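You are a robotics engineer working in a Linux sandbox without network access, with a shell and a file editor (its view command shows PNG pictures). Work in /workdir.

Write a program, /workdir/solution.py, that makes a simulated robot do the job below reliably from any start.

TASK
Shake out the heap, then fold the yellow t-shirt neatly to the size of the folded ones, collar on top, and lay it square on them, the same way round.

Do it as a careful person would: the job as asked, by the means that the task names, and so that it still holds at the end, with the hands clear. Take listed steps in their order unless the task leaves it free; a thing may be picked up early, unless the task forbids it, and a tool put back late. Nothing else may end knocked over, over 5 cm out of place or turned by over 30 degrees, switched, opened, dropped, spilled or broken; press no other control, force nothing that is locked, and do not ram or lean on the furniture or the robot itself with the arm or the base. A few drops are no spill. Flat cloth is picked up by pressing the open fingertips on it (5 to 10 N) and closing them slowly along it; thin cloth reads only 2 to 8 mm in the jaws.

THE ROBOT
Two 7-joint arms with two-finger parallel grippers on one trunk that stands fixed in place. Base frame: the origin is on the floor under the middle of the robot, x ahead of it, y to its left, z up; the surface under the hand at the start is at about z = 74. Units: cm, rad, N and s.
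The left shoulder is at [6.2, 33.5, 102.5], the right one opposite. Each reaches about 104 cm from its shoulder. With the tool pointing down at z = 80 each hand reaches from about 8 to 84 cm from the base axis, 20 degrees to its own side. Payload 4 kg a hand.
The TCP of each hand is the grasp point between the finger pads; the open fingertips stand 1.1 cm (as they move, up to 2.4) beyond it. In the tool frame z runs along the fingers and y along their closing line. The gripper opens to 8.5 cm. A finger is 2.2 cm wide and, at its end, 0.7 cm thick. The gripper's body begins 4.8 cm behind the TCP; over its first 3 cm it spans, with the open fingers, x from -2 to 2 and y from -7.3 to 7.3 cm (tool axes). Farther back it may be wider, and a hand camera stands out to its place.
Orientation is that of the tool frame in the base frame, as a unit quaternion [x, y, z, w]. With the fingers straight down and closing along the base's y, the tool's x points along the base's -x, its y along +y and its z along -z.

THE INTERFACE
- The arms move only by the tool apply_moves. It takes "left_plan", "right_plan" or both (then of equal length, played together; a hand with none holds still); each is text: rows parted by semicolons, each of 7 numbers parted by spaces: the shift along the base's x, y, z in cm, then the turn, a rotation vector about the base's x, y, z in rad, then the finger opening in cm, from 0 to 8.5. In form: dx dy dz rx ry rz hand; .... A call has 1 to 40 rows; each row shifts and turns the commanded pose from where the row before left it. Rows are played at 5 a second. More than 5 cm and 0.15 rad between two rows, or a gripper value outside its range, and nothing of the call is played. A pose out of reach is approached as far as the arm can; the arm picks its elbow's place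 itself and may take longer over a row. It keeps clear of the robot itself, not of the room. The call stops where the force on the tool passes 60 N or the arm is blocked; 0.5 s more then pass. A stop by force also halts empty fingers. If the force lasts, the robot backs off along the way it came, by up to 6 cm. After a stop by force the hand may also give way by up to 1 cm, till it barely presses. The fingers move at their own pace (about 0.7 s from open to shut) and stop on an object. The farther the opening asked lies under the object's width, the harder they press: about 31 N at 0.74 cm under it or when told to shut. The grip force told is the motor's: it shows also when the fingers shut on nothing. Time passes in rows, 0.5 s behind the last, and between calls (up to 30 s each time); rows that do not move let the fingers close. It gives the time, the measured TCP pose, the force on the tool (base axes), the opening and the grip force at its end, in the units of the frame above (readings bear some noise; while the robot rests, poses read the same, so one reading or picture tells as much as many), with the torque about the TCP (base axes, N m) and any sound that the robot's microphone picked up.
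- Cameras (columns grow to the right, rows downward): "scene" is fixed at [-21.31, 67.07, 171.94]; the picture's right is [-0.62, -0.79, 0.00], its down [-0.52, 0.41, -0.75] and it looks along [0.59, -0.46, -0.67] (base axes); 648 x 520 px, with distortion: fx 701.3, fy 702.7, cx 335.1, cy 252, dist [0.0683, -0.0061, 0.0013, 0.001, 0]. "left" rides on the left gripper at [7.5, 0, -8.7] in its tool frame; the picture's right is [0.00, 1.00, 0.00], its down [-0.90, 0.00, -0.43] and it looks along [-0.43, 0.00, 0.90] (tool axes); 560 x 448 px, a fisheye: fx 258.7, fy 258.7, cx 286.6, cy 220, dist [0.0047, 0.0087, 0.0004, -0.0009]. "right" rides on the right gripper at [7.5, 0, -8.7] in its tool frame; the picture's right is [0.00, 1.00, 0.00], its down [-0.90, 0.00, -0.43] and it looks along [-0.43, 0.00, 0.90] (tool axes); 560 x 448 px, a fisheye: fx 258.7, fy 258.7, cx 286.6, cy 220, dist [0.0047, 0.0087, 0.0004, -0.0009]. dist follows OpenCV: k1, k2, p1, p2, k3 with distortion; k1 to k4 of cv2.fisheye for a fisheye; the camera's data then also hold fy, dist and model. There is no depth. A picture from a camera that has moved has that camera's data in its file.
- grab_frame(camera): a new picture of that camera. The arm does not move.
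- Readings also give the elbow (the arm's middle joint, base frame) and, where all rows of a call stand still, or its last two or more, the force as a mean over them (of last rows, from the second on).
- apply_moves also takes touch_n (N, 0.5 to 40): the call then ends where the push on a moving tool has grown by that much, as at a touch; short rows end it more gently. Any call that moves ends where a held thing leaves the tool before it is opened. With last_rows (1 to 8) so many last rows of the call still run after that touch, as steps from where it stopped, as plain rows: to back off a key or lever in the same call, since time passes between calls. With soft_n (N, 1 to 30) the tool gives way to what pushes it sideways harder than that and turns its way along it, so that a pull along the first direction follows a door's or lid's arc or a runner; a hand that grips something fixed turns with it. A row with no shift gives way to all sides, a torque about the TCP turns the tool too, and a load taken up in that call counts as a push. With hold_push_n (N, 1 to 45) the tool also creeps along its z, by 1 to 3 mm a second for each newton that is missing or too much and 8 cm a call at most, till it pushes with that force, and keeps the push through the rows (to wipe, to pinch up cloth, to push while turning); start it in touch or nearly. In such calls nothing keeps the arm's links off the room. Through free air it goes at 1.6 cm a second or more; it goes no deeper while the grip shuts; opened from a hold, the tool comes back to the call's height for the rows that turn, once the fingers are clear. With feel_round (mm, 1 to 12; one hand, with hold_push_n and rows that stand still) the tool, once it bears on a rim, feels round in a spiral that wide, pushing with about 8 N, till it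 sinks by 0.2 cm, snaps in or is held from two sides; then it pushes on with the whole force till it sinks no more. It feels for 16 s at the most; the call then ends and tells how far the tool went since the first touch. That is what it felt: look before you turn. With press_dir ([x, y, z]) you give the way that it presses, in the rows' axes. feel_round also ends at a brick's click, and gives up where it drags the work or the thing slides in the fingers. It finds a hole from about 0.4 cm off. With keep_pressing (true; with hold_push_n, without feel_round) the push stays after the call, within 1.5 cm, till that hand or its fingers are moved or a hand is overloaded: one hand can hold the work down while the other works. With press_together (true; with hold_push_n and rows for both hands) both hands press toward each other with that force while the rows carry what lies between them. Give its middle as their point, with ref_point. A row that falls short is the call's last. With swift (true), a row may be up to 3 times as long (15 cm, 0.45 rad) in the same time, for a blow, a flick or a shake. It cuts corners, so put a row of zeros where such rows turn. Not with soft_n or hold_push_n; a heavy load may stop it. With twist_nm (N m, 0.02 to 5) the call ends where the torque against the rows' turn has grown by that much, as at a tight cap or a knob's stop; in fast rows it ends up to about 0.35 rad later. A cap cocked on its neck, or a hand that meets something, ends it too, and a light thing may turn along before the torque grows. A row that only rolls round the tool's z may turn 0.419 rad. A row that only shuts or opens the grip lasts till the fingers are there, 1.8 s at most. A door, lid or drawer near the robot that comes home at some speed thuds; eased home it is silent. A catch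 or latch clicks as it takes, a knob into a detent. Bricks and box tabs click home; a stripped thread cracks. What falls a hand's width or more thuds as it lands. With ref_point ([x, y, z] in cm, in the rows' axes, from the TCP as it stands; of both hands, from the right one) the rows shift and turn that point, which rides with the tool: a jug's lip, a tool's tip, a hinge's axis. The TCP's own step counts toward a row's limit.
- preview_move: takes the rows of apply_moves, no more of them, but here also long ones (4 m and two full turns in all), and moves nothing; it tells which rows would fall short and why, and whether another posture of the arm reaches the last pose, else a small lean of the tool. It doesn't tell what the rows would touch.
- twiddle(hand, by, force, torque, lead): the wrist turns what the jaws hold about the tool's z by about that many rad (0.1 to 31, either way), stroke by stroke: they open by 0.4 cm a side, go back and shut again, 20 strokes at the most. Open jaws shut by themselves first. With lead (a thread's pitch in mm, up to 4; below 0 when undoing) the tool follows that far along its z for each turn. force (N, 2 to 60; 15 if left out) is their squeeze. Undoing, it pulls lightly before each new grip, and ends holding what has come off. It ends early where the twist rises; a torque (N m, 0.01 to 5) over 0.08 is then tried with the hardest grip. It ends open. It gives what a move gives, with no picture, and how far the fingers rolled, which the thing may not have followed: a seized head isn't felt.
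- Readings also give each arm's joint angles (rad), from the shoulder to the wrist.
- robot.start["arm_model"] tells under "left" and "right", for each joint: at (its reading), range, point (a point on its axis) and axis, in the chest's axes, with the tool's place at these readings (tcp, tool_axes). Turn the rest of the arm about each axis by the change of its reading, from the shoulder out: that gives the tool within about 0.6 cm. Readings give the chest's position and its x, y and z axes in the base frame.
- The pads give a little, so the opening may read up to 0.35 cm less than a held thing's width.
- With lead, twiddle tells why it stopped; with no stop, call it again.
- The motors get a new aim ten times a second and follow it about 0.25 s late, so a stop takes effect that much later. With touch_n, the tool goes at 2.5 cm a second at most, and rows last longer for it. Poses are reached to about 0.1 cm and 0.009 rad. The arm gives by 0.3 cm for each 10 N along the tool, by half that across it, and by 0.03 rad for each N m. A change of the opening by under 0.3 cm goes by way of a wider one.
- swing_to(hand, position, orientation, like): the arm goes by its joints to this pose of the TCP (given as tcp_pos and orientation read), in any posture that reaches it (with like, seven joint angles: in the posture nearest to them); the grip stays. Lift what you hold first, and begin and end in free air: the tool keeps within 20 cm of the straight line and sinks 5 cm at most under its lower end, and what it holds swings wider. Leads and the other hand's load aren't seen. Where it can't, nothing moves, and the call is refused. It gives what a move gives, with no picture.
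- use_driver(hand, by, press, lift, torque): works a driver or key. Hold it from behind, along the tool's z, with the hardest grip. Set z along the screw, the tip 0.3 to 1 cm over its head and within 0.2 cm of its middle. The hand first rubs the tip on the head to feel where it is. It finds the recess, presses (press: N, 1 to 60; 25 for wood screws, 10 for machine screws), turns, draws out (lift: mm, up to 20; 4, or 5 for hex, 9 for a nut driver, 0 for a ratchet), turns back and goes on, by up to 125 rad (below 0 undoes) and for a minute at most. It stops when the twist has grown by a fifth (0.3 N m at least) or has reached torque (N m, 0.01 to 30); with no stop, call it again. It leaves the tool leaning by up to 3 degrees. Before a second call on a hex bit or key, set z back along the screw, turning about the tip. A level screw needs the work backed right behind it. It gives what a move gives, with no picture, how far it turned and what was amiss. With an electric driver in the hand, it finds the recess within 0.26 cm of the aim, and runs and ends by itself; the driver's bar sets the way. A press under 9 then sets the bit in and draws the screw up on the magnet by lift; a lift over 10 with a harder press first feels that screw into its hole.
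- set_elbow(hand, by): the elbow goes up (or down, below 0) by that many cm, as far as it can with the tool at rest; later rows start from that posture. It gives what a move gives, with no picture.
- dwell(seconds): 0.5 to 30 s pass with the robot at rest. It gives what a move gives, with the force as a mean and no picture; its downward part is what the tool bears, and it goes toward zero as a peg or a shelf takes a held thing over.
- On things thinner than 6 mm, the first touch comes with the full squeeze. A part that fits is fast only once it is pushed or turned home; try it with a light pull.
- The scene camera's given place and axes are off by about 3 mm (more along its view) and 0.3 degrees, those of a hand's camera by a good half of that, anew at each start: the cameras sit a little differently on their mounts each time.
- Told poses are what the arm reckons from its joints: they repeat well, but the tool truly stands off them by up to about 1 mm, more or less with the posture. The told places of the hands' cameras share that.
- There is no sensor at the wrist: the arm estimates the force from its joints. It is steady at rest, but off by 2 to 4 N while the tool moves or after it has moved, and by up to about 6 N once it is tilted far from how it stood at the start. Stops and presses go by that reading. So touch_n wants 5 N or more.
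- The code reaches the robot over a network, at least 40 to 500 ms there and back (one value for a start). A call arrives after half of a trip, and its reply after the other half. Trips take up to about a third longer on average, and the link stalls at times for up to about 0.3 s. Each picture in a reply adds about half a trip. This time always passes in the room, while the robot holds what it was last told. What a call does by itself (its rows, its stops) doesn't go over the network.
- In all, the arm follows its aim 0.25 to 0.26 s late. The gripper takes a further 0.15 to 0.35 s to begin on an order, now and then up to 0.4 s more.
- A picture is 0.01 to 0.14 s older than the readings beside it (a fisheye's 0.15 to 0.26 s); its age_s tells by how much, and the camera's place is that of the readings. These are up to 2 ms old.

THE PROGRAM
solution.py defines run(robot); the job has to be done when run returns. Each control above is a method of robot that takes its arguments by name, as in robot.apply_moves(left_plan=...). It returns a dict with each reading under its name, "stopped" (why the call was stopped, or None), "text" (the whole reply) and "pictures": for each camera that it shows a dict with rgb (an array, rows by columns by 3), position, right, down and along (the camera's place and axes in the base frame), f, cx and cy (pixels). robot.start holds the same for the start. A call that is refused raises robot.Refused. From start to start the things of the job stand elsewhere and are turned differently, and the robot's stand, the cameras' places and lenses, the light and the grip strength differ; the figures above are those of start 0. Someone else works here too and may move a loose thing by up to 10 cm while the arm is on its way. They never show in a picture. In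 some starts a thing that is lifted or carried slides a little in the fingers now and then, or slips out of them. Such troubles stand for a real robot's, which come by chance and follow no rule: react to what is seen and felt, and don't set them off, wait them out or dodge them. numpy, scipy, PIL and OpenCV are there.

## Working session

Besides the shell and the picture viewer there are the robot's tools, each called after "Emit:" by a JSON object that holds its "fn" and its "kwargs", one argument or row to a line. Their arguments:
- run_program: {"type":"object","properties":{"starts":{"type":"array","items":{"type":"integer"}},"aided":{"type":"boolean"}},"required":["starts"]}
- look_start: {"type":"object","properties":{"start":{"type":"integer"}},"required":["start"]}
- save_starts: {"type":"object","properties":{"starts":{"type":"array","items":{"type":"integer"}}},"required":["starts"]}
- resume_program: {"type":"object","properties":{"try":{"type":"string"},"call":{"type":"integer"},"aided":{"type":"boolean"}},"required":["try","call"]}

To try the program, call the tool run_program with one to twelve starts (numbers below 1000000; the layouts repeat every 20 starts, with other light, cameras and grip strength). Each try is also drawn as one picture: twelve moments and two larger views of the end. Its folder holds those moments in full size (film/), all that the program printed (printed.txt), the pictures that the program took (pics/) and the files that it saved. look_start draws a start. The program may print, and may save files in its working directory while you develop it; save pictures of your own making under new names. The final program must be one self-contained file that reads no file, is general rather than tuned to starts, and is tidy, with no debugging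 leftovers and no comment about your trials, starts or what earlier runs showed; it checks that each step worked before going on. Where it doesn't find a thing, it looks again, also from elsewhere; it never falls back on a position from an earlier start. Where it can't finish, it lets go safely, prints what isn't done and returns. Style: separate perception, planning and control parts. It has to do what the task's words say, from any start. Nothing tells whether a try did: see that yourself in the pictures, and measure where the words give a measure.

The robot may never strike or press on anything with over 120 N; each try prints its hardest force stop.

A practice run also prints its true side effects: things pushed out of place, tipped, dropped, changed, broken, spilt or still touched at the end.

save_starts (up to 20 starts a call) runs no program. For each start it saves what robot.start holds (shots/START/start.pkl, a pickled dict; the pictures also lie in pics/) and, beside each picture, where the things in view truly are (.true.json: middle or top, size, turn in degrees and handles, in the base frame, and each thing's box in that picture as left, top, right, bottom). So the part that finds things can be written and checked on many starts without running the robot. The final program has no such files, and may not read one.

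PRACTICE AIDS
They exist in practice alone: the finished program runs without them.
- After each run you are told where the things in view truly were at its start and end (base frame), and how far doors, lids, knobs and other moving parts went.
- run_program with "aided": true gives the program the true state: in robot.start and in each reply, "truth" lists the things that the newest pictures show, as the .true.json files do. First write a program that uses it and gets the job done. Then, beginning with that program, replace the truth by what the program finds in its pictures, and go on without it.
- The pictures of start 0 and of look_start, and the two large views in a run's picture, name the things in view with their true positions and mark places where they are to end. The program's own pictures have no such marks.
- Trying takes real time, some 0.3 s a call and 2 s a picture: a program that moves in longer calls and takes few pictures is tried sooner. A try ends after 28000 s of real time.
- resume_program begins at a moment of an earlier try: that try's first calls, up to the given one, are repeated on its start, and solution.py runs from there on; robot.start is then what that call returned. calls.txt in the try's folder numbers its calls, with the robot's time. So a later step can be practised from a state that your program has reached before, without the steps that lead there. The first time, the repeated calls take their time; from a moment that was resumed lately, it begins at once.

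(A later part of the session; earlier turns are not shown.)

View /tmp/m_scene.png

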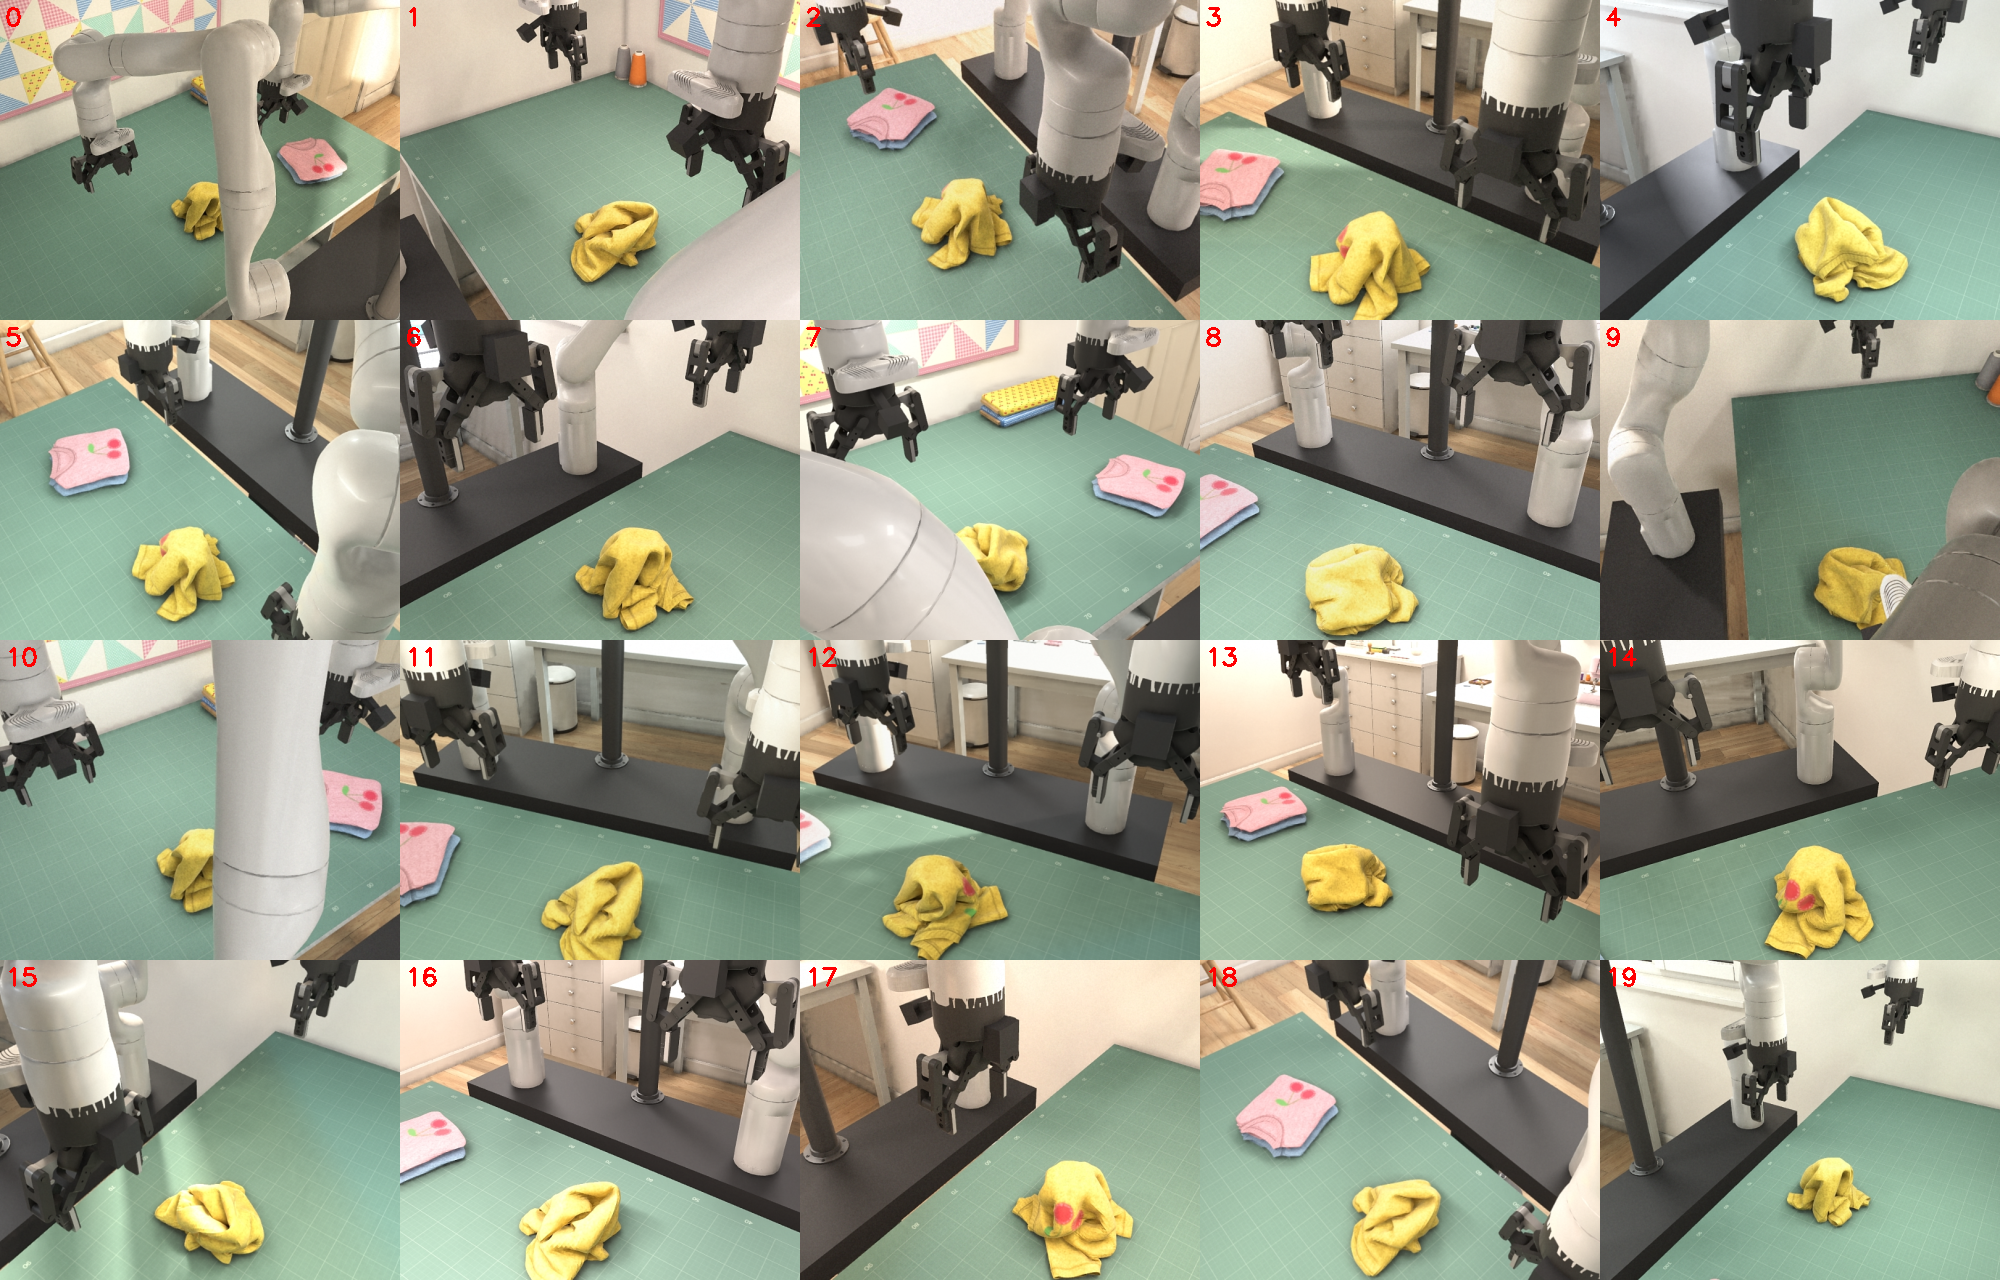

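View /tmp/m_right.png

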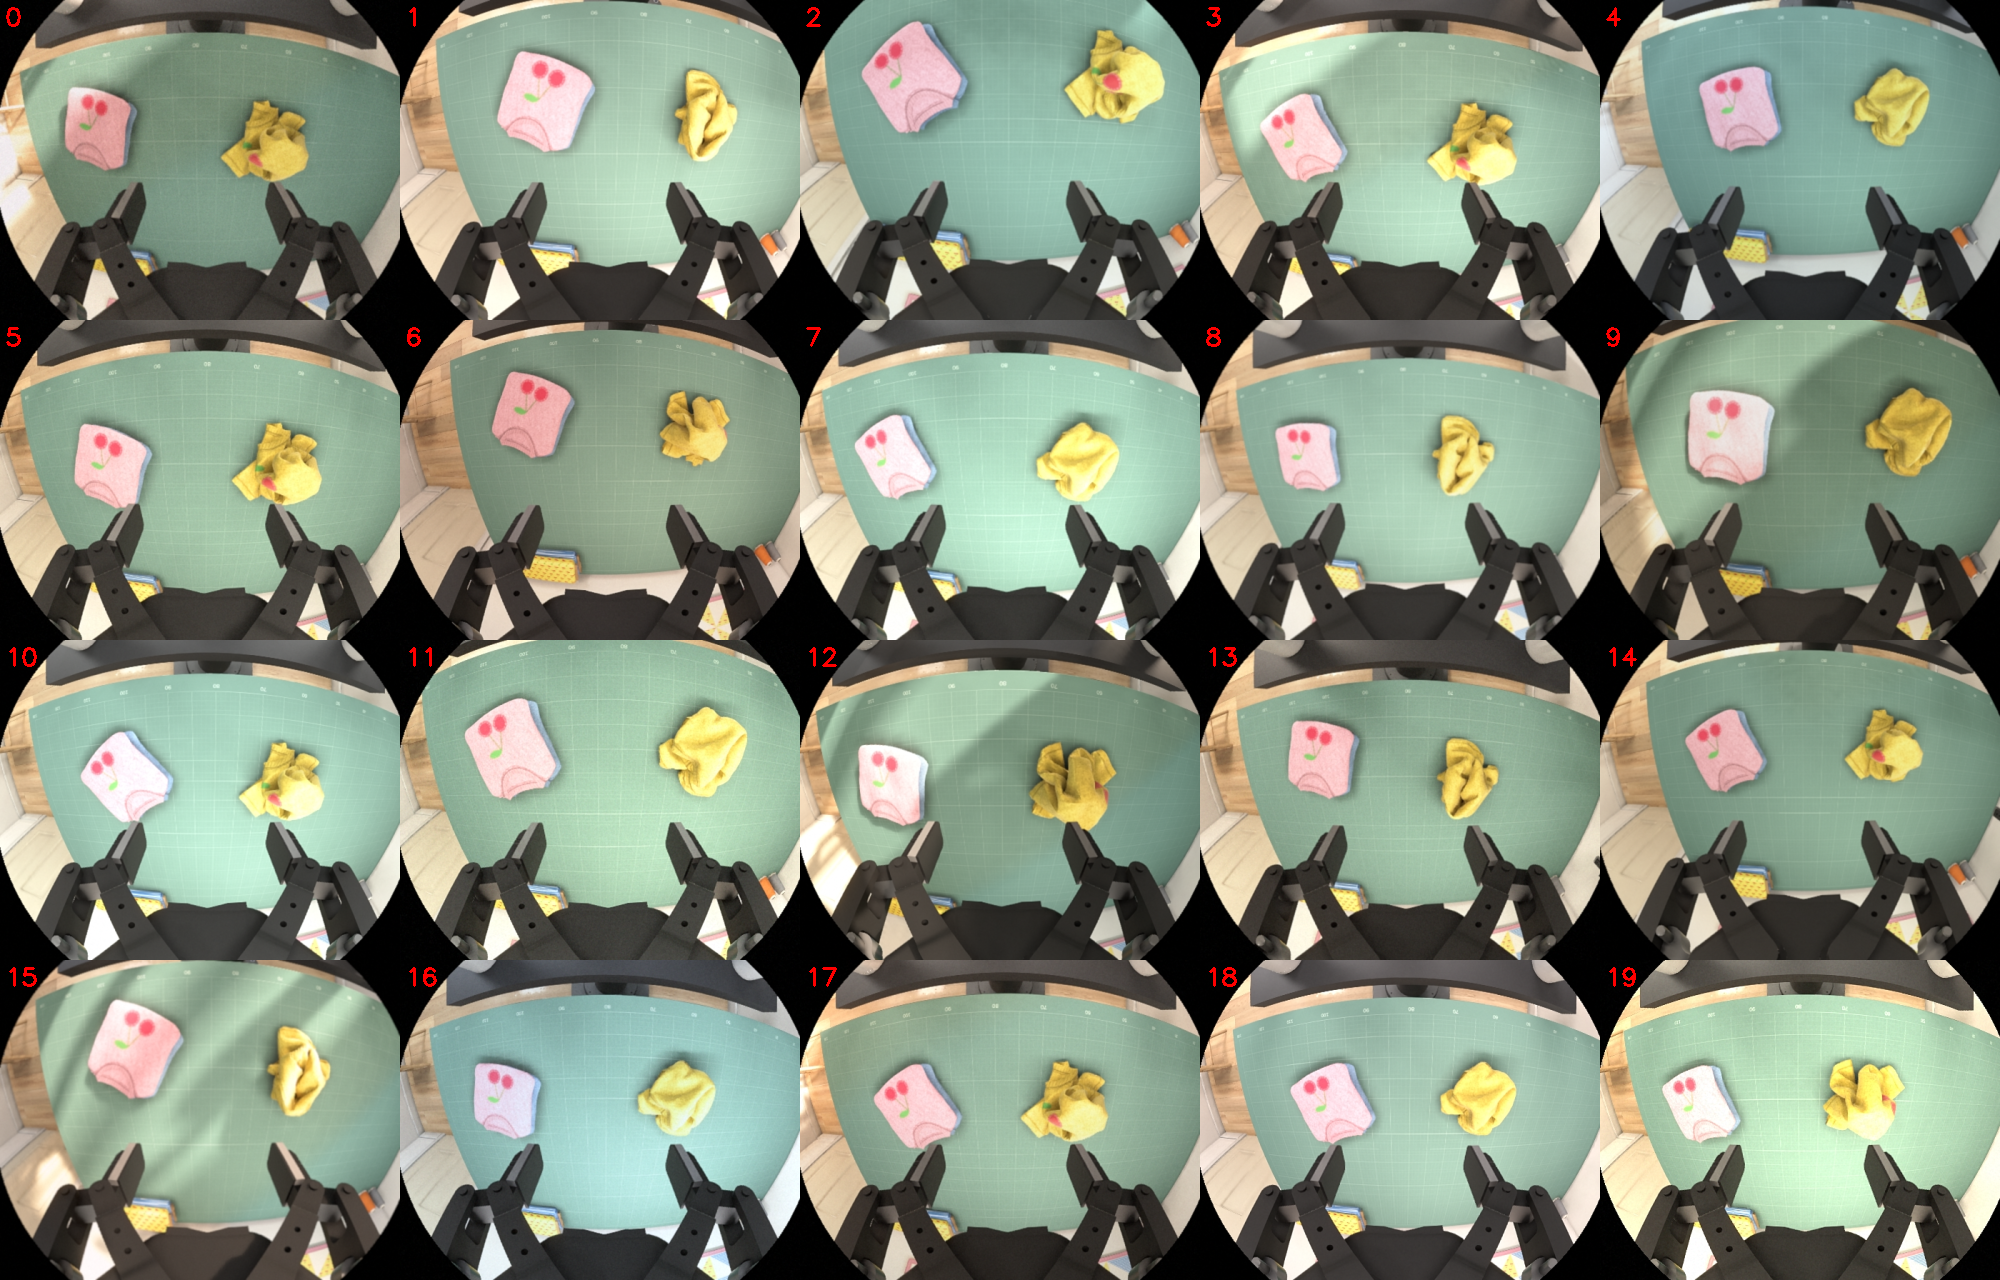

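```bash
cd /workdir; python3 - <<'E'
import json,pickle
for i in range(20):
    d=pickle.load(open(f'shots/{i}/start.pkl','rb'))
    t=json.load(open(f'shots/{i}/pics/000_right.true.json'))['things']
    print(i, d['left_tcp_pos'], d['right_tcp_pos'], d['chest position'], d['pictures']['scene']['position'], d['pictures']['right']['f'],d['pictures']['right']['rgb'].shape)
    for x in t:
        x.pop('box'); x.pop('corners',None)
        print('   ',x)
E
```

```text
0 [46.98, 41.13, 103.45] [37.6, -0.58, 104.66] [0.01, 0.0, 102.49] [-21.31  67.07 171.94] 258.7 (448, 560, 3)
    {'name': 'yellow t-shirt', 'centre': [45.1, 14.6, 77.4], 'top_z': 85.7, 'own_corners': [[54.8, 17.8, 74.3], [45.6, 18.1, 74.1], [38.3, 21.8, 74.4], [48.6, 5.1, 74.1]], 'lies_open': 0.23, 'neck': [35.7, 10.6, 75.1]}
    {'name': 'folded pink t-shirt', 'centre': [41.0, -26.6, 77.0], 'size': [18.0, 19.9, 2.0], 'yaw': -110.0, 'tilt': 0, 'foot_top_z': [76.0, 78.1]}
    {'name': 'folded blue t-shirt', 'centre': [41.3, -26.3, 75.0], 'size': [18.0, 19.9, 2.0], 'yaw': -113.0, 'tilt': 0, 'foot_top_z': [73.7, 76.2]}
1 [52.86, 39.85, 100.57] [44.83, -10.19, 104.03] [0.01, 0.0, 102.47] [  6.06 -36.78 139.48] 258.7 (448, 560, 3)
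    {'name': 'yellow t-shirt', 'centre': [45.8, 12.2, 77.1], 'top_z': 83.8, 'own_corners': [[39.9, 12.0, 74.2], [40.7, 16.9, 74.1], [44.8, 21.8, 74.1], [48.3, 9.9, 74.1]], 'lies_open': 0.2, 'neck': [44.0, 16.3, 77.6]}
    {'name': 'folded pink t-shirt', 'centre': [42.8, -23.5, 77.0], 'size': [18.0, 19.9, 2.0], 'yaw': -115.0, 'tilt': 0, 'foot_top_z': [76.0, 78.1]}
    {'name': 'folded blue t-shirt', 'centre': [43.0, -23.3, 75.0], 'size': [18.0, 19.9, 2.0], 'yaw': -118.0, 'tilt': 0, 'foot_top_z': [73.7, 76.2]}
2 [44.67, 43.89, 103.34] [53.71, -8.04, 101.05] [-0.02, 0.01, 102.48] [ 66.23  67.1  145.68] 258.7 (448, 560, 3)
    {'name': 'yellow t-shirt', 'centre': [45.2, 14.6, 77.4], 'top_z': 85.7, 'own_corners': [[54.8, 17.7, 74.3], [45.6, 18.1, 74.1], [38.3, 21.8, 74.4], [48.6, 5.1, 74.1]], 'lies_open': 0.23, 'neck': [35.7, 10.6, 75.1]}
    {'name': 'folded pink t-shirt', 'centre': [45.8, -26.7, 77.0], 'size': [18.0, 19.9, 2.0], 'yaw': -59.0, 'tilt': 0, 'foot_top_z': [76.0, 78.1]}
    {'name': 'folded blue t-shirt', 'centre': [45.8, -26.0, 75.0], 'size': [18.0, 19.9, 2.0], 'yaw': -62.0, 'tilt': 0, 'foot_top_z': [73.7, 76.2]}
3 [50.09, 37.64, 104.61] [37.54, -2.21, 103.24] [-0.01, 0.01, 102.5] [ 84.78  47.94 137.17] 258.7 (448, 560, 3)
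    {'name': 'yellow t-shirt', 'centre': [45.2, 14.6, 77.4], 'top_z': 85.7, 'own_corners': [[54.8, 17.7, 74.3], [45.6, 18.1, 74.1], [38.3, 21.8, 74.4], [48.6, 5.1, 74.1]], 'lies_open': 0.23, 'neck': [35.7, 10.6, 75.1]}
    {'name': 'folded pink t-shirt', 'centre': [43.3, -26.1, 77.0], 'size': [18.0, 19.9, 2.0], 'yaw': -69.0, 'tilt': 0, 'foot_top_z': [76.0, 78.1]}
    {'name': 'folded blue t-shirt', 'centre': [43.6, -25.0, 75.0], 'size': [18.0, 19.9, 2.0], 'yaw': -71.0, 'tilt': 0, 'foot_top_z': [73.7, 76.2]}
4 [47.34, 41.14, 104.05] [45.48, -6.96, 109.61] [0.01, -0.0, 102.47] [ 68.19 -40.02 130.31] 258.7 (448, 560, 3)
    {'name': 'yellow t-shirt', 'centre': [44.2, 14.8, 77.1], 'top_z': 83.8, 'own_corners': [[50.1, 15.0, 74.2], [49.3, 10.1, 74.1], [45.1, 5.3, 74.1], [41.7, 17.1, 74.1]], 'lies_open': 0.2, 'neck': [45.9, 10.8, 77.6]}
    {'name': 'folded pink t-shirt', 'centre': [45.8, -22.7, 77.0], 'size': [18.0, 19.9, 2.0], 'yaw': -81.0, 'tilt': 0, 'foot_top_z': [76.0, 78.1]}
    {'name': 'folded blue t-shirt', 'centre': [46.3, -21.8, 75.0], 'size': [18.0, 19.9, 2.0], 'yaw': -84.0, 'tilt': 0, 'foot_top_z': [73.7, 76.2]}
5 [50.87, 46.88, 104.03] [37.44, -3.04, 103.45] [-0.01, -0.01, 102.47] [ 70.03  52.17 155.07] 258.7 (448, 560, 3)
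    {'name': 'yellow t-shirt', 'centre': [45.2, 14.6, 77.4], 'top_z': 85.7, 'own_corners': [[54.8, 17.7, 74.3], [45.6, 18.1, 74.1], [38.3, 21.8, 74.4], [48.6, 5.1, 74.1]], 'lies_open': 0.23, 'neck': [35.7, 10.6, 75.1]}
    {'name': 'folded pink t-shirt', 'centre': [45.2, -25.6, 77.0], 'size': [18.0, 19.9, 2.0], 'yaw': -113.0, 'tilt': 0, 'foot_top_z': [76.0, 78.1]}
    {'name': 'folded blue t-shirt', 'centre': [45.5, -25.4, 75.0], 'size': [18.0, 19.9, 2.0], 'yaw': -116.0, 'tilt': 0, 'foot_top_z': [73.7, 76.2]}
6 [45.51, 29.81, 105.88] [44.79, -10.5, 110.34] [-0.02, -0.02, 102.5] [ 82.12 -30.3  131.26] 258.7 (448, 560, 3)
    {'name': 'yellow t-shirt', 'centre': [44.8, 12.4, 77.4], 'top_z': 85.7, 'own_corners': [[35.2, 9.3, 74.3], [44.4, 8.9, 74.1], [51.7, 5.2, 74.4], [41.4, 21.9, 74.1]], 'lies_open': 0.23, 'neck': [54.3, 16.4, 75.1]}
    {'name': 'folded pink t-shirt', 'centre': [41.5, -28.7, 77.0], 'size': [18.0, 19.9, 2.0], 'yaw': -116.0, 'tilt': 0, 'foot_top_z': [76.0, 78.1]}
    {'name': 'folded blue t-shirt', 'centre': [41.7, -28.5, 75.0], 'size': [18.0, 19.9, 2.0], 'yaw': -118.0, 'tilt': 0, 'foot_top_z': [73.7, 76.2]}
7 [43.22, 33.02, 106.27] [37.58, -2.25, 104.41] [0.01, -0.0, 102.49] [ -6.96  48.5  139.91] 258.7 (448, 560, 3)
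    {'name': 'yellow t-shirt', 'centre': [44.2, 14.8, 77.1], 'top_z': 83.8, 'own_corners': [[50.1, 15.0, 74.2], [49.3, 10.1, 74.1], [45.1, 5.3, 74.1], [41.7, 17.1, 74.1]], 'lies_open': 0.2, 'neck': [45.9, 10.8, 77.6]}
    {'name': 'folded pink t-shirt', 'centre': [43.3, -29.5, 77.0], 'size': [18.0, 19.9, 2.0], 'yaw': -69.0, 'tilt': 0, 'foot_top_z': [76.0, 78.1]}
    {'name': 'folded blue t-shirt', 'centre': [43.6, -28.4, 75.0], 'size': [18.0, 19.9, 2.0], 'yaw': -72.0, 'tilt': 0, 'foot_top_z': [73.7, 76.2]}
8 [43.39, 32.8, 109.87] [37.58, -2.1, 110.59] [0.0, -0.01, 102.47] [ 85.85  45.6  130.28] 258.7 (448, 560, 3)
    {'name': 'yellow t-shirt', 'centre': [45.8, 12.2, 77.1], 'top_z': 83.8, 'own_corners': [[39.9, 12.0, 74.2], [40.7, 16.9, 74.1], [44.9, 21.7, 74.1], [48.3, 9.9, 74.1]], 'lies_open': 0.2, 'neck': [44.0, 16.2, 77.6]}
    {'name': 'folded pink t-shirt', 'centre': [44.9, -29.0, 77.0], 'size': [18.0, 19.9, 2.0], 'yaw': -93.0, 'tilt': 0, 'foot_top_z': [76.0, 78.1]}
    {'name': 'folded blue t-shirt', 'centre': [45.4, -28.5, 75.0], 'size': [18.0, 19.9, 2.0], 'yaw': -95.0, 'tilt': 0, 'foot_top_z': [73.7, 76.2]}
9 [51.77, 54.66, 102.25] [45.33, -7.72, 102.69] [0.01, 0.01, 102.48] [ 26.89 -22.55 160.14] 258.7 (448, 560, 3)
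    {'name': 'yellow t-shirt', 'centre': [44.2, 14.8, 77.1], 'top_z': 83.8, 'own_corners': [[50.1, 15.0, 74.2], [49.3, 10.1, 74.1], [45.1, 5.3, 74.1], [41.7, 17.1, 74.1]], 'lies_open': 0.2, 'neck': [46.0, 10.8, 77.6]}
    {'name': 'folded pink t-shirt', 'centre': [46.0, -23.9, 77.0], 'size': [18.0, 19.9, 2.0], 'yaw': -102.0, 'tilt': 0, 'foot_top_z': [76.0, 78.1]}
    {'name': 'folded blue t-shirt', 'centre': [46.5, -23.5, 75.0], 'size': [18.0, 19.9, 2.0], 'yaw': -104.0, 'tilt': 0, 'foot_top_z': [73.7, 76.2]}
10 [50.48, 36.83, 106.41] [37.33, -4.83, 105.04] [0.0, -0.01, 102.49] [ -0.73  44.96 150.93] 258.7 (448, 560, 3)
    {'name': 'yellow t-shirt', 'centre': [45.2, 14.6, 77.4], 'top_z': 85.7, 'own_corners': [[54.8, 17.7, 74.3], [45.6, 18.1, 74.1], [38.3, 21.8, 74.4], [48.6, 5.1, 74.1]], 'lies_open': 0.23, 'neck': [35.7, 10.6, 75.1]}
    {'name': 'folded pink t-shirt', 'centre': [43.9, -23.6, 77.0], 'size': [18.0, 19.9, 2.0], 'yaw': -53.0, 'tilt': 0, 'foot_top_z': [76.0, 78.1]}
    {'name': 'folded blue t-shirt', 'centre': [43.8, -23.4, 75.0], 'size': [18.0, 19.9, 2.0], 'yaw': -55.0, 'tilt': 0, 'foot_top_z': [73.7, 76.2]}
11 [47.83, 35.58, 100.94] [45.56, -6.11, 102.06] [0.02, 0.01, 102.48] [ 89.04  31.27 136.04] 258.7 (448, 560, 3)
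    {'name': 'yellow t-shirt', 'centre': [44.2, 14.8, 77.1], 'top_z': 83.8, 'own_corners': [[50.1, 15.0, 74.2], [49.3, 10.1, 74.1], [45.1, 5.3, 74.1], [41.7, 17.1, 74.1]], 'lies_open': 0.2, 'neck': [46.0, 10.8, 77.6]}
    {'name': 'folded pink t-shirt', 'centre': [44.4, -25.9, 77.0], 'size': [18.0, 19.9, 2.0], 'yaw': -72.0, 'tilt': 0, 'foot_top_z': [76.0, 78.1]}
    {'name': 'folded blue t-shirt', 'centre': [44.7, -24.9, 75.0], 'size': [18.0, 19.9, 2.0], 'yaw': -74.0, 'tilt': 0, 'foot_top_z': [73.7, 76.2]}
12 [46.1, 42.51, 107.96] [37.58, -2.26, 102.2] [0.01, -0.0, 102.5] [ 89.52  45.36 135.8 ] 258.7 (448, 560, 3)
    {'name': 'yellow t-shirt', 'centre': [44.8, 12.4, 77.4], 'top_z': 85.7, 'own_corners': [[35.2, 9.3, 74.3], [44.4, 8.9, 74.1], [51.7, 5.2, 74.4], [41.4, 22.0, 74.1]], 'lies_open': 0.23, 'neck': [54.3, 16.5, 75.1]}
    {'name': 'folded pink t-shirt', 'centre': [44.1, -29.1, 77.0], 'size': [18.0, 19.9, 2.0], 'yaw': -105.0, 'tilt': 0, 'foot_top_z': [76.0, 78.1]}
    {'name': 'folded blue t-shirt', 'centre': [44.5, -28.7, 75.0], 'size': [18.0, 19.9, 2.0], 'yaw': -108.0, 'tilt': 0, 'foot_top_z': [73.7, 76.2]}
13 [56.53, 51.57, 100.37] [37.53, -3.14, 109.67] [-0.01, -0.0, 102.48] [ 92.71  66.98 131.54] 258.7 (448, 560, 3)
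    {'name': 'yellow t-shirt', 'centre': [45.8, 12.2, 77.1], 'top_z': 83.8, 'own_corners': [[39.9, 12.0, 74.2], [40.7, 16.9, 74.1], [44.8, 21.8, 74.1], [48.3, 9.9, 74.1]], 'lies_open': 0.2, 'neck': [44.0, 16.3, 77.6]}
    {'name': 'folded pink t-shirt', 'centre': [39.6, -24.8, 77.0], 'size': [18.0, 19.9, 2.0], 'yaw': -106.0, 'tilt': 0, 'foot_top_z': [76.0, 78.1]}
    {'name': 'folded blue t-shirt', 'centre': [40.0, -24.5, 75.0], 'size': [18.0, 19.9, 2.0], 'yaw': -108.0, 'tilt': 0, 'foot_top_z': [73.7, 76.2]}
14 [50.71, 36.88, 100.47] [45.42, -7.13, 110.93] [-0.01, 0.01, 102.49] [ 91.39  -8.54 137.73] 258.7 (448, 560, 3)
    {'name': 'yellow t-shirt', 'centre': [45.2, 14.6, 77.4], 'top_z': 85.7, 'own_corners': [[54.8, 17.7, 74.3], [45.6, 18.1, 74.1], [38.3, 21.8, 74.4], [48.6, 5.1, 74.1]], 'lies_open': 0.23, 'neck': [35.7, 10.6, 75.1]}
    {'name': 'folded pink t-shirt', 'centre': [46.4, -27.8, 77.0], 'size': [18.0, 19.9, 2.0], 'yaw': -67.0, 'tilt': 0, 'foot_top_z': [76.0, 78.1]}
    {'name': 'folded blue t-shirt', 'centre': [46.6, -26.7, 75.0], 'size': [18.0, 19.9, 2.0], 'yaw': -70.0, 'tilt': 0, 'foot_top_z': [73.7, 76.2]}
15 [45.76, 42.87, 102.75] [45.14, -8.92, 105.63] [-0.02, 0.0, 102.47] [ 71.65 -26.87 142.65] 258.7 (448, 560, 3)
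    {'name': 'yellow t-shirt', 'centre': [45.8, 12.2, 77.1], 'top_z': 83.8, 'own_corners': [[39.9, 12.0, 74.2], [40.7, 16.9, 74.1], [44.9, 21.7, 74.1], [48.3, 9.9, 74.1]], 'lies_open': 0.2, 'neck': [44.0, 16.2, 77.6]}
    {'name': 'folded pink t-shirt', 'centre': [40.5, -24.7, 77.0], 'size': [18.0, 19.9, 2.0], 'yaw': -120.0, 'tilt': 0, 'foot_top_z': [76.0, 78.1]}
    {'name': 'folded blue t-shirt', 'centre': [40.7, -24.3, 75.0], 'size': [18.0, 19.9, 2.0], 'yaw': -123.0, 'tilt': 0, 'foot_top_z': [73.7, 76.2]}
16 [42.75, 33.6, 110.96] [37.5, -3.02, 107.15] [-0.01, 0.0, 102.47] [ 84.43  49.14 130.54] 258.7 (448, 560, 3)
    {'name': 'yellow t-shirt', 'centre': [44.2, 14.8, 77.1], 'top_z': 83.8, 'own_corners': [[50.1, 15.0, 74.2], [49.3, 10.1, 74.1], [45.1, 5.3, 74.1], [41.7, 17.1, 74.1]], 'lies_open': 0.2, 'neck': [46.0, 10.8, 77.6]}
    {'name': 'folded pink t-shirt', 'centre': [45.0, -28.8, 77.0], 'size': [18.0, 19.9, 2.0], 'yaw': -107.0, 'tilt': 0, 'foot_top_z': [76.0, 78.1]}
    {'name': 'folded blue t-shirt', 'centre': [45.3, -28.5, 75.0], 'size': [18.0, 19.9, 2.0], 'yaw': -109.0, 'tilt': 0, 'foot_top_z': [73.7, 76.2]}
17 [51.78, 50.93, 103.51] [37.62, -0.44, 105.03] [-0.02, -0.01, 102.5] [ 66.84 -31.53 135.56] 258.7 (448, 560, 3)
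    {'name': 'yellow t-shirt', 'centre': [45.1, 14.6, 77.4], 'top_z': 85.7, 'own_corners': [[54.8, 17.8, 74.3], [45.6, 18.1, 74.1], [38.3, 21.8, 74.4], [48.6, 5.1, 74.1]], 'lies_open': 0.23, 'neck': [35.7, 10.6, 75.1]}
    {'name': 'folded pink t-shirt', 'centre': [46.2, -21.9, 77.0], 'size': [18.0, 19.9, 2.0], 'yaw': -63.0, 'tilt': 0, 'foot_top_z': [76.0, 78.1]}
    {'name': 'folded blue t-shirt', 'centre': [46.3, -21.1, 75.0], 'size': [18.0, 19.9, 2.0], 'yaw': -65.0, 'tilt': 0, 'foot_top_z': [73.7, 76.2]}
18 [45.44, 43.15, 103.05] [37.41, -3.91, 107.76] [-0.01, -0.01, 102.49] [ 68.44  45.24 152.96] 258.7 (448, 560, 3)
    {'name': 'yellow t-shirt', 'centre': [44.2, 14.8, 77.1], 'top_z': 83.8, 'own_corners': [[50.1, 15.0, 74.2], [49.3, 10.1, 74.1], [45.1, 5.3, 74.1], [41.7, 17.1, 74.1]], 'lies_open': 0.2, 'neck': [46.0, 10.8, 77.6]}
    {'name': 'folded pink t-shirt', 'centre': [46.2, -22.0, 77.0], 'size': [18.0, 19.9, 2.0], 'yaw': -71.0, 'tilt': 0, 'foot_top_z': [76.0, 78.1]}
    {'name': 'folded blue t-shirt', 'centre': [46.4, -21.0, 75.0], 'size': [18.0, 19.9, 2.0], 'yaw': -73.0, 'tilt': 0, 'foot_top_z': [73.7, 76.2]}
19 [49.01, 40.23, 109.36] [37.63, -1.34, 106.35] [-0.01, 0.0, 102.47] [ 79.95 -63.41 149.42] 258.7 (448, 560, 3)
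    {'name': 'yellow t-shirt', 'centre': [44.8, 12.4, 77.4], 'top_z': 85.7, 'own_corners': [[35.2, 9.3, 74.3], [44.4, 8.9, 74.1], [51.7, 5.2, 74.4], [41.4, 22.0, 74.1]], 'lies_open': 0.23, 'neck': [54.3, 16.5, 75.1]}
    {'name': 'folded pink t-shirt', 'centre': [45.8, -28.0, 77.0], 'size': [18.0, 19.9, 2.0], 'yaw': -75.0, 'tilt': 0, 'foot_top_z': [76.0, 78.1]}
    {'name': 'folded blue t-shirt', 'centre': [46.2, -27.0, 75.0], 'size': [18.0, 19.9, 2.0], 'yaw': -78.0, 'tilt': 0, 'foot_top_z': [73.7, 76.2]}
```

View /tmp/m_left.png

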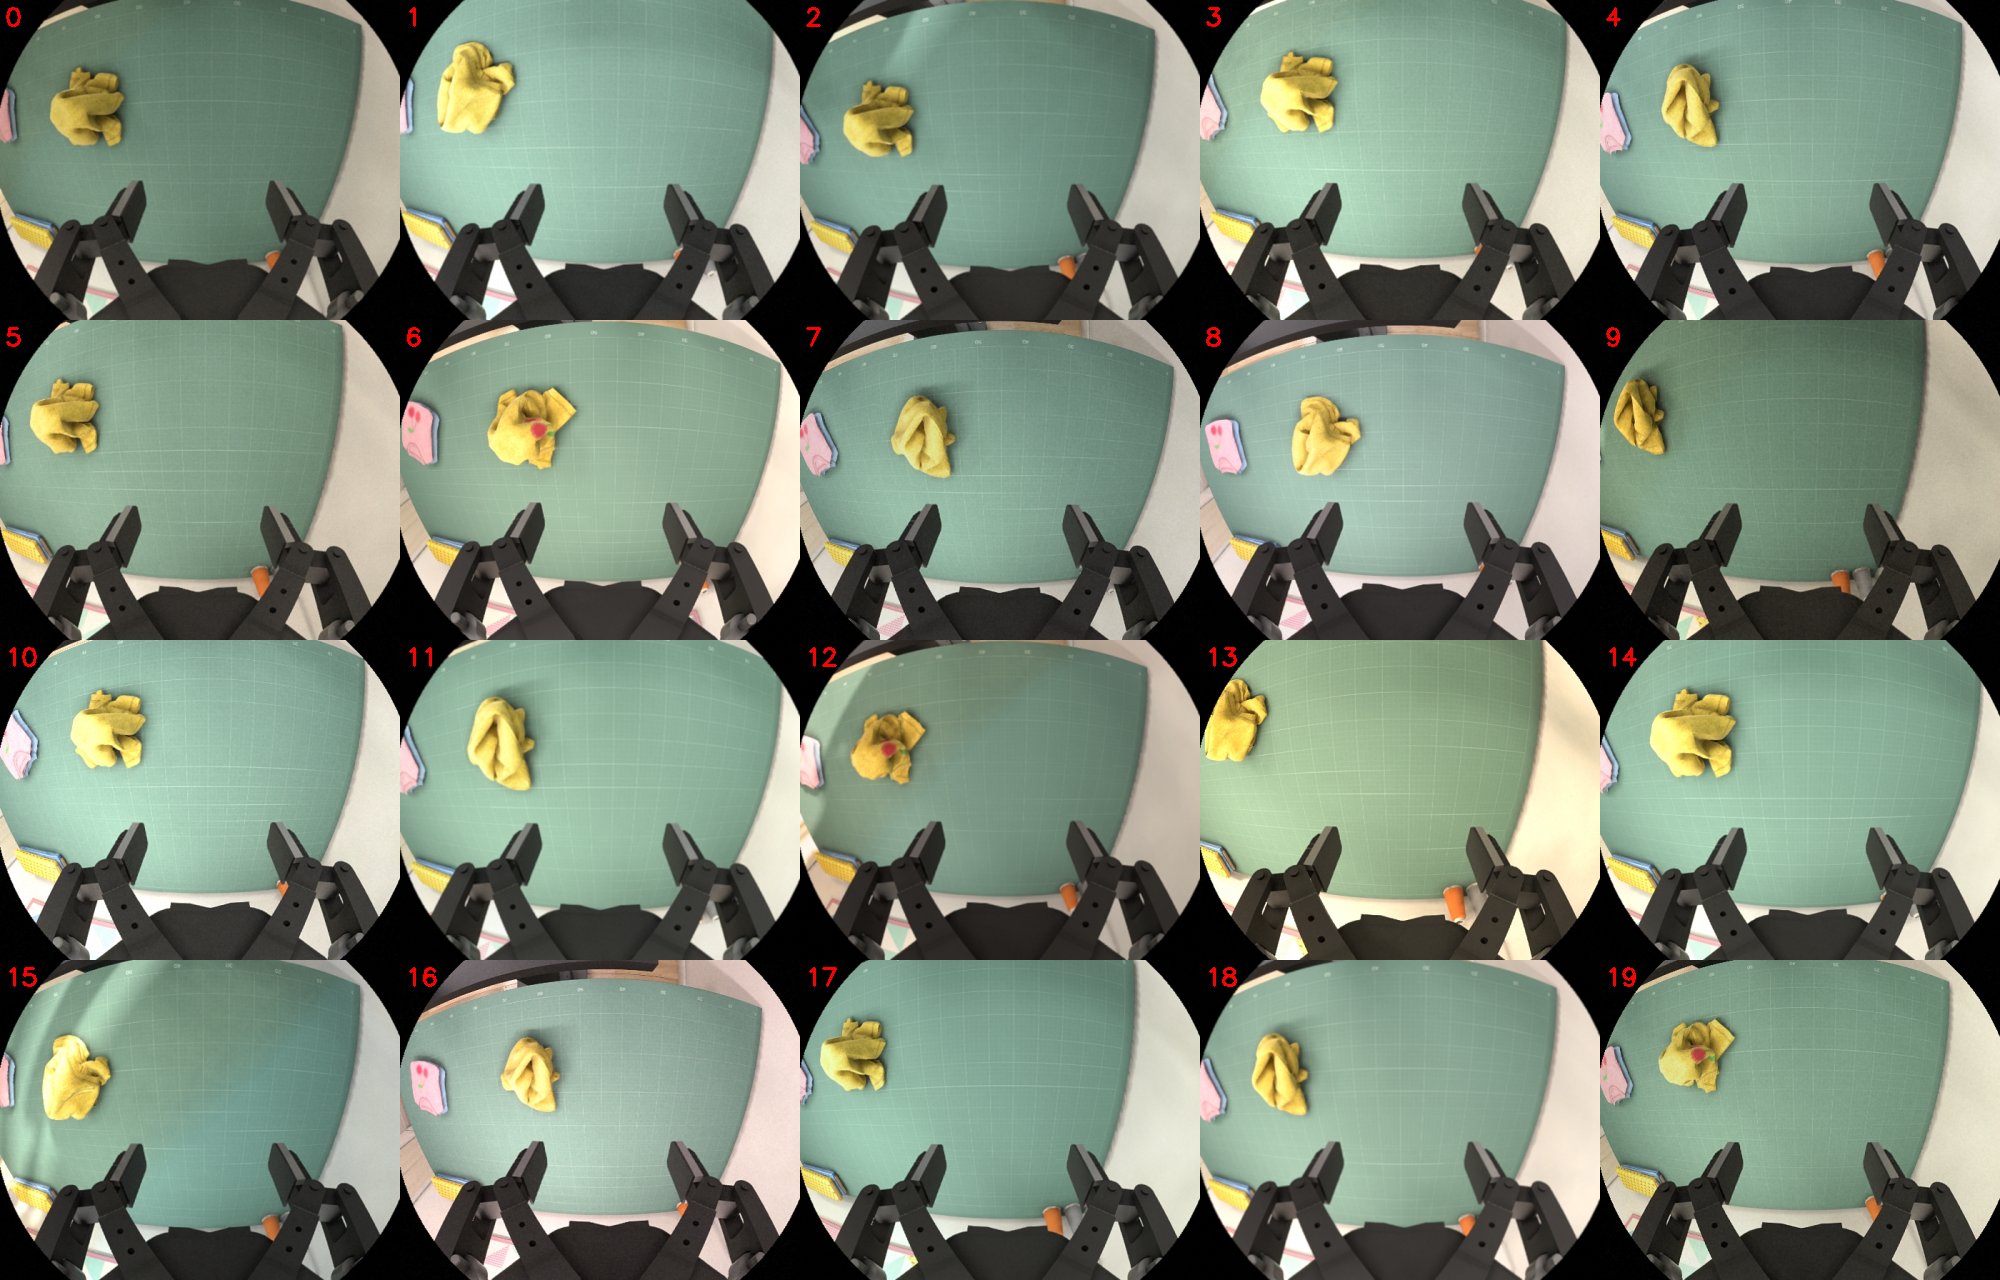

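```bash
mkdir -p /workdir/dev; cd /workdir/dev; cat > geo.py <<'E'
import numpy as np, cv2, json
def project(pic, pts):
    d = np.asarray(pts, float) - np.asarray(pic['position'])
    x, y, z = d @ np.asarray(pic['right']), d @ np.asarray(pic['down']), d @ np.asarray(pic['along'])
    k = pic['dist']
    if pic['model'] == 'fisheye':
        r = np.hypot(x, y) + 1e-9
        th = np.arctan2(r, z)
        t2 = th*th
        s = th*(1+t2*(k[0]+t2*(k[1]+t2*(k[2]+t2*k[3]))))/r
        u, v = x*s, y*s
        ok = th < 1.12
    else:
        zz = np.maximum(z, 1e-3)
        a, b = x/zz, y/zz
        r2 = a*a+b*b
        s = 1+r2*(k[0]+r2*(k[1]+r2*k[4]))
        u = a*s+2*k[2]*a*b+k[3]*(r2+2*a*a)
        v = b*s+k[2]*(r2+2*b*b)+2*k[3]*a*b
        ok = (z > 1) & (r2 < 1)
    return np.stack([u*pic['f']+pic['cx'], v*pic['fy']+pic['cy']], -1), ok
def ortho(pic, z=74.2, xr=(0,110), yr=(-70,100), s=5):
    xs = xr[1]-(np.arange(int((xr[1]-xr[0])*s))+.5)/s
    ys = yr[1]-(np.arange(int((yr[1]-yr[0])*s))+.5)/s
    P = np.stack(np.broadcast_arrays(xs[:,None], ys[None,:], z), -1)
    uv, ok = project(pic, P)
    uv[~ok] = -10
    return cv2.remap(pic['rgb'], uv[...,0].astype('f4'), uv[...,1].astype('f4'), cv2.INTER_CUBIC)
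def load(path):
    p = json.load(open(path[:-4]+'.json'))
    p['rgb'] = cv2.imread(path)[...,::-1].copy()
    return p
def grid(im, xr=(0,110), yr=(-70,100), s=5):
    im = im.copy()
    for x in range(int(np.ceil(xr[0]/10))*10, int(xr[1])+1, 10):
        r = int((xr[1]-x)*s); cv2.line(im,(0,r),(8,r),(255,0,0),1); cv2.putText(im,str(x),(10,r+4),0,0.4,(255,0,0),1)
    for y in range(int(np.ceil(yr[0]/10))*10, int(yr[1])+1, 10):
        c = int((yr[1]-y)*s); cv2.line(im,(c,0),(c,8),(255,0,0),1); cv2.putText(im,str(y),(c-8,20),0,0.4,(255,0,0),1)
    return im
E
python3 - <<'E'
from geo import *
rows=[]
for i in [0,8,14]:
    rows.append(np.hstack([grid(ortho(load(f'../shots/{i}/pics/000_{c}.png'),z=74)) for c in ['left','right']]))
cv2.imwrite('/tmp/a.png',np.vstack(rows)[...,::-1])
E
```

```text
(no output)
```

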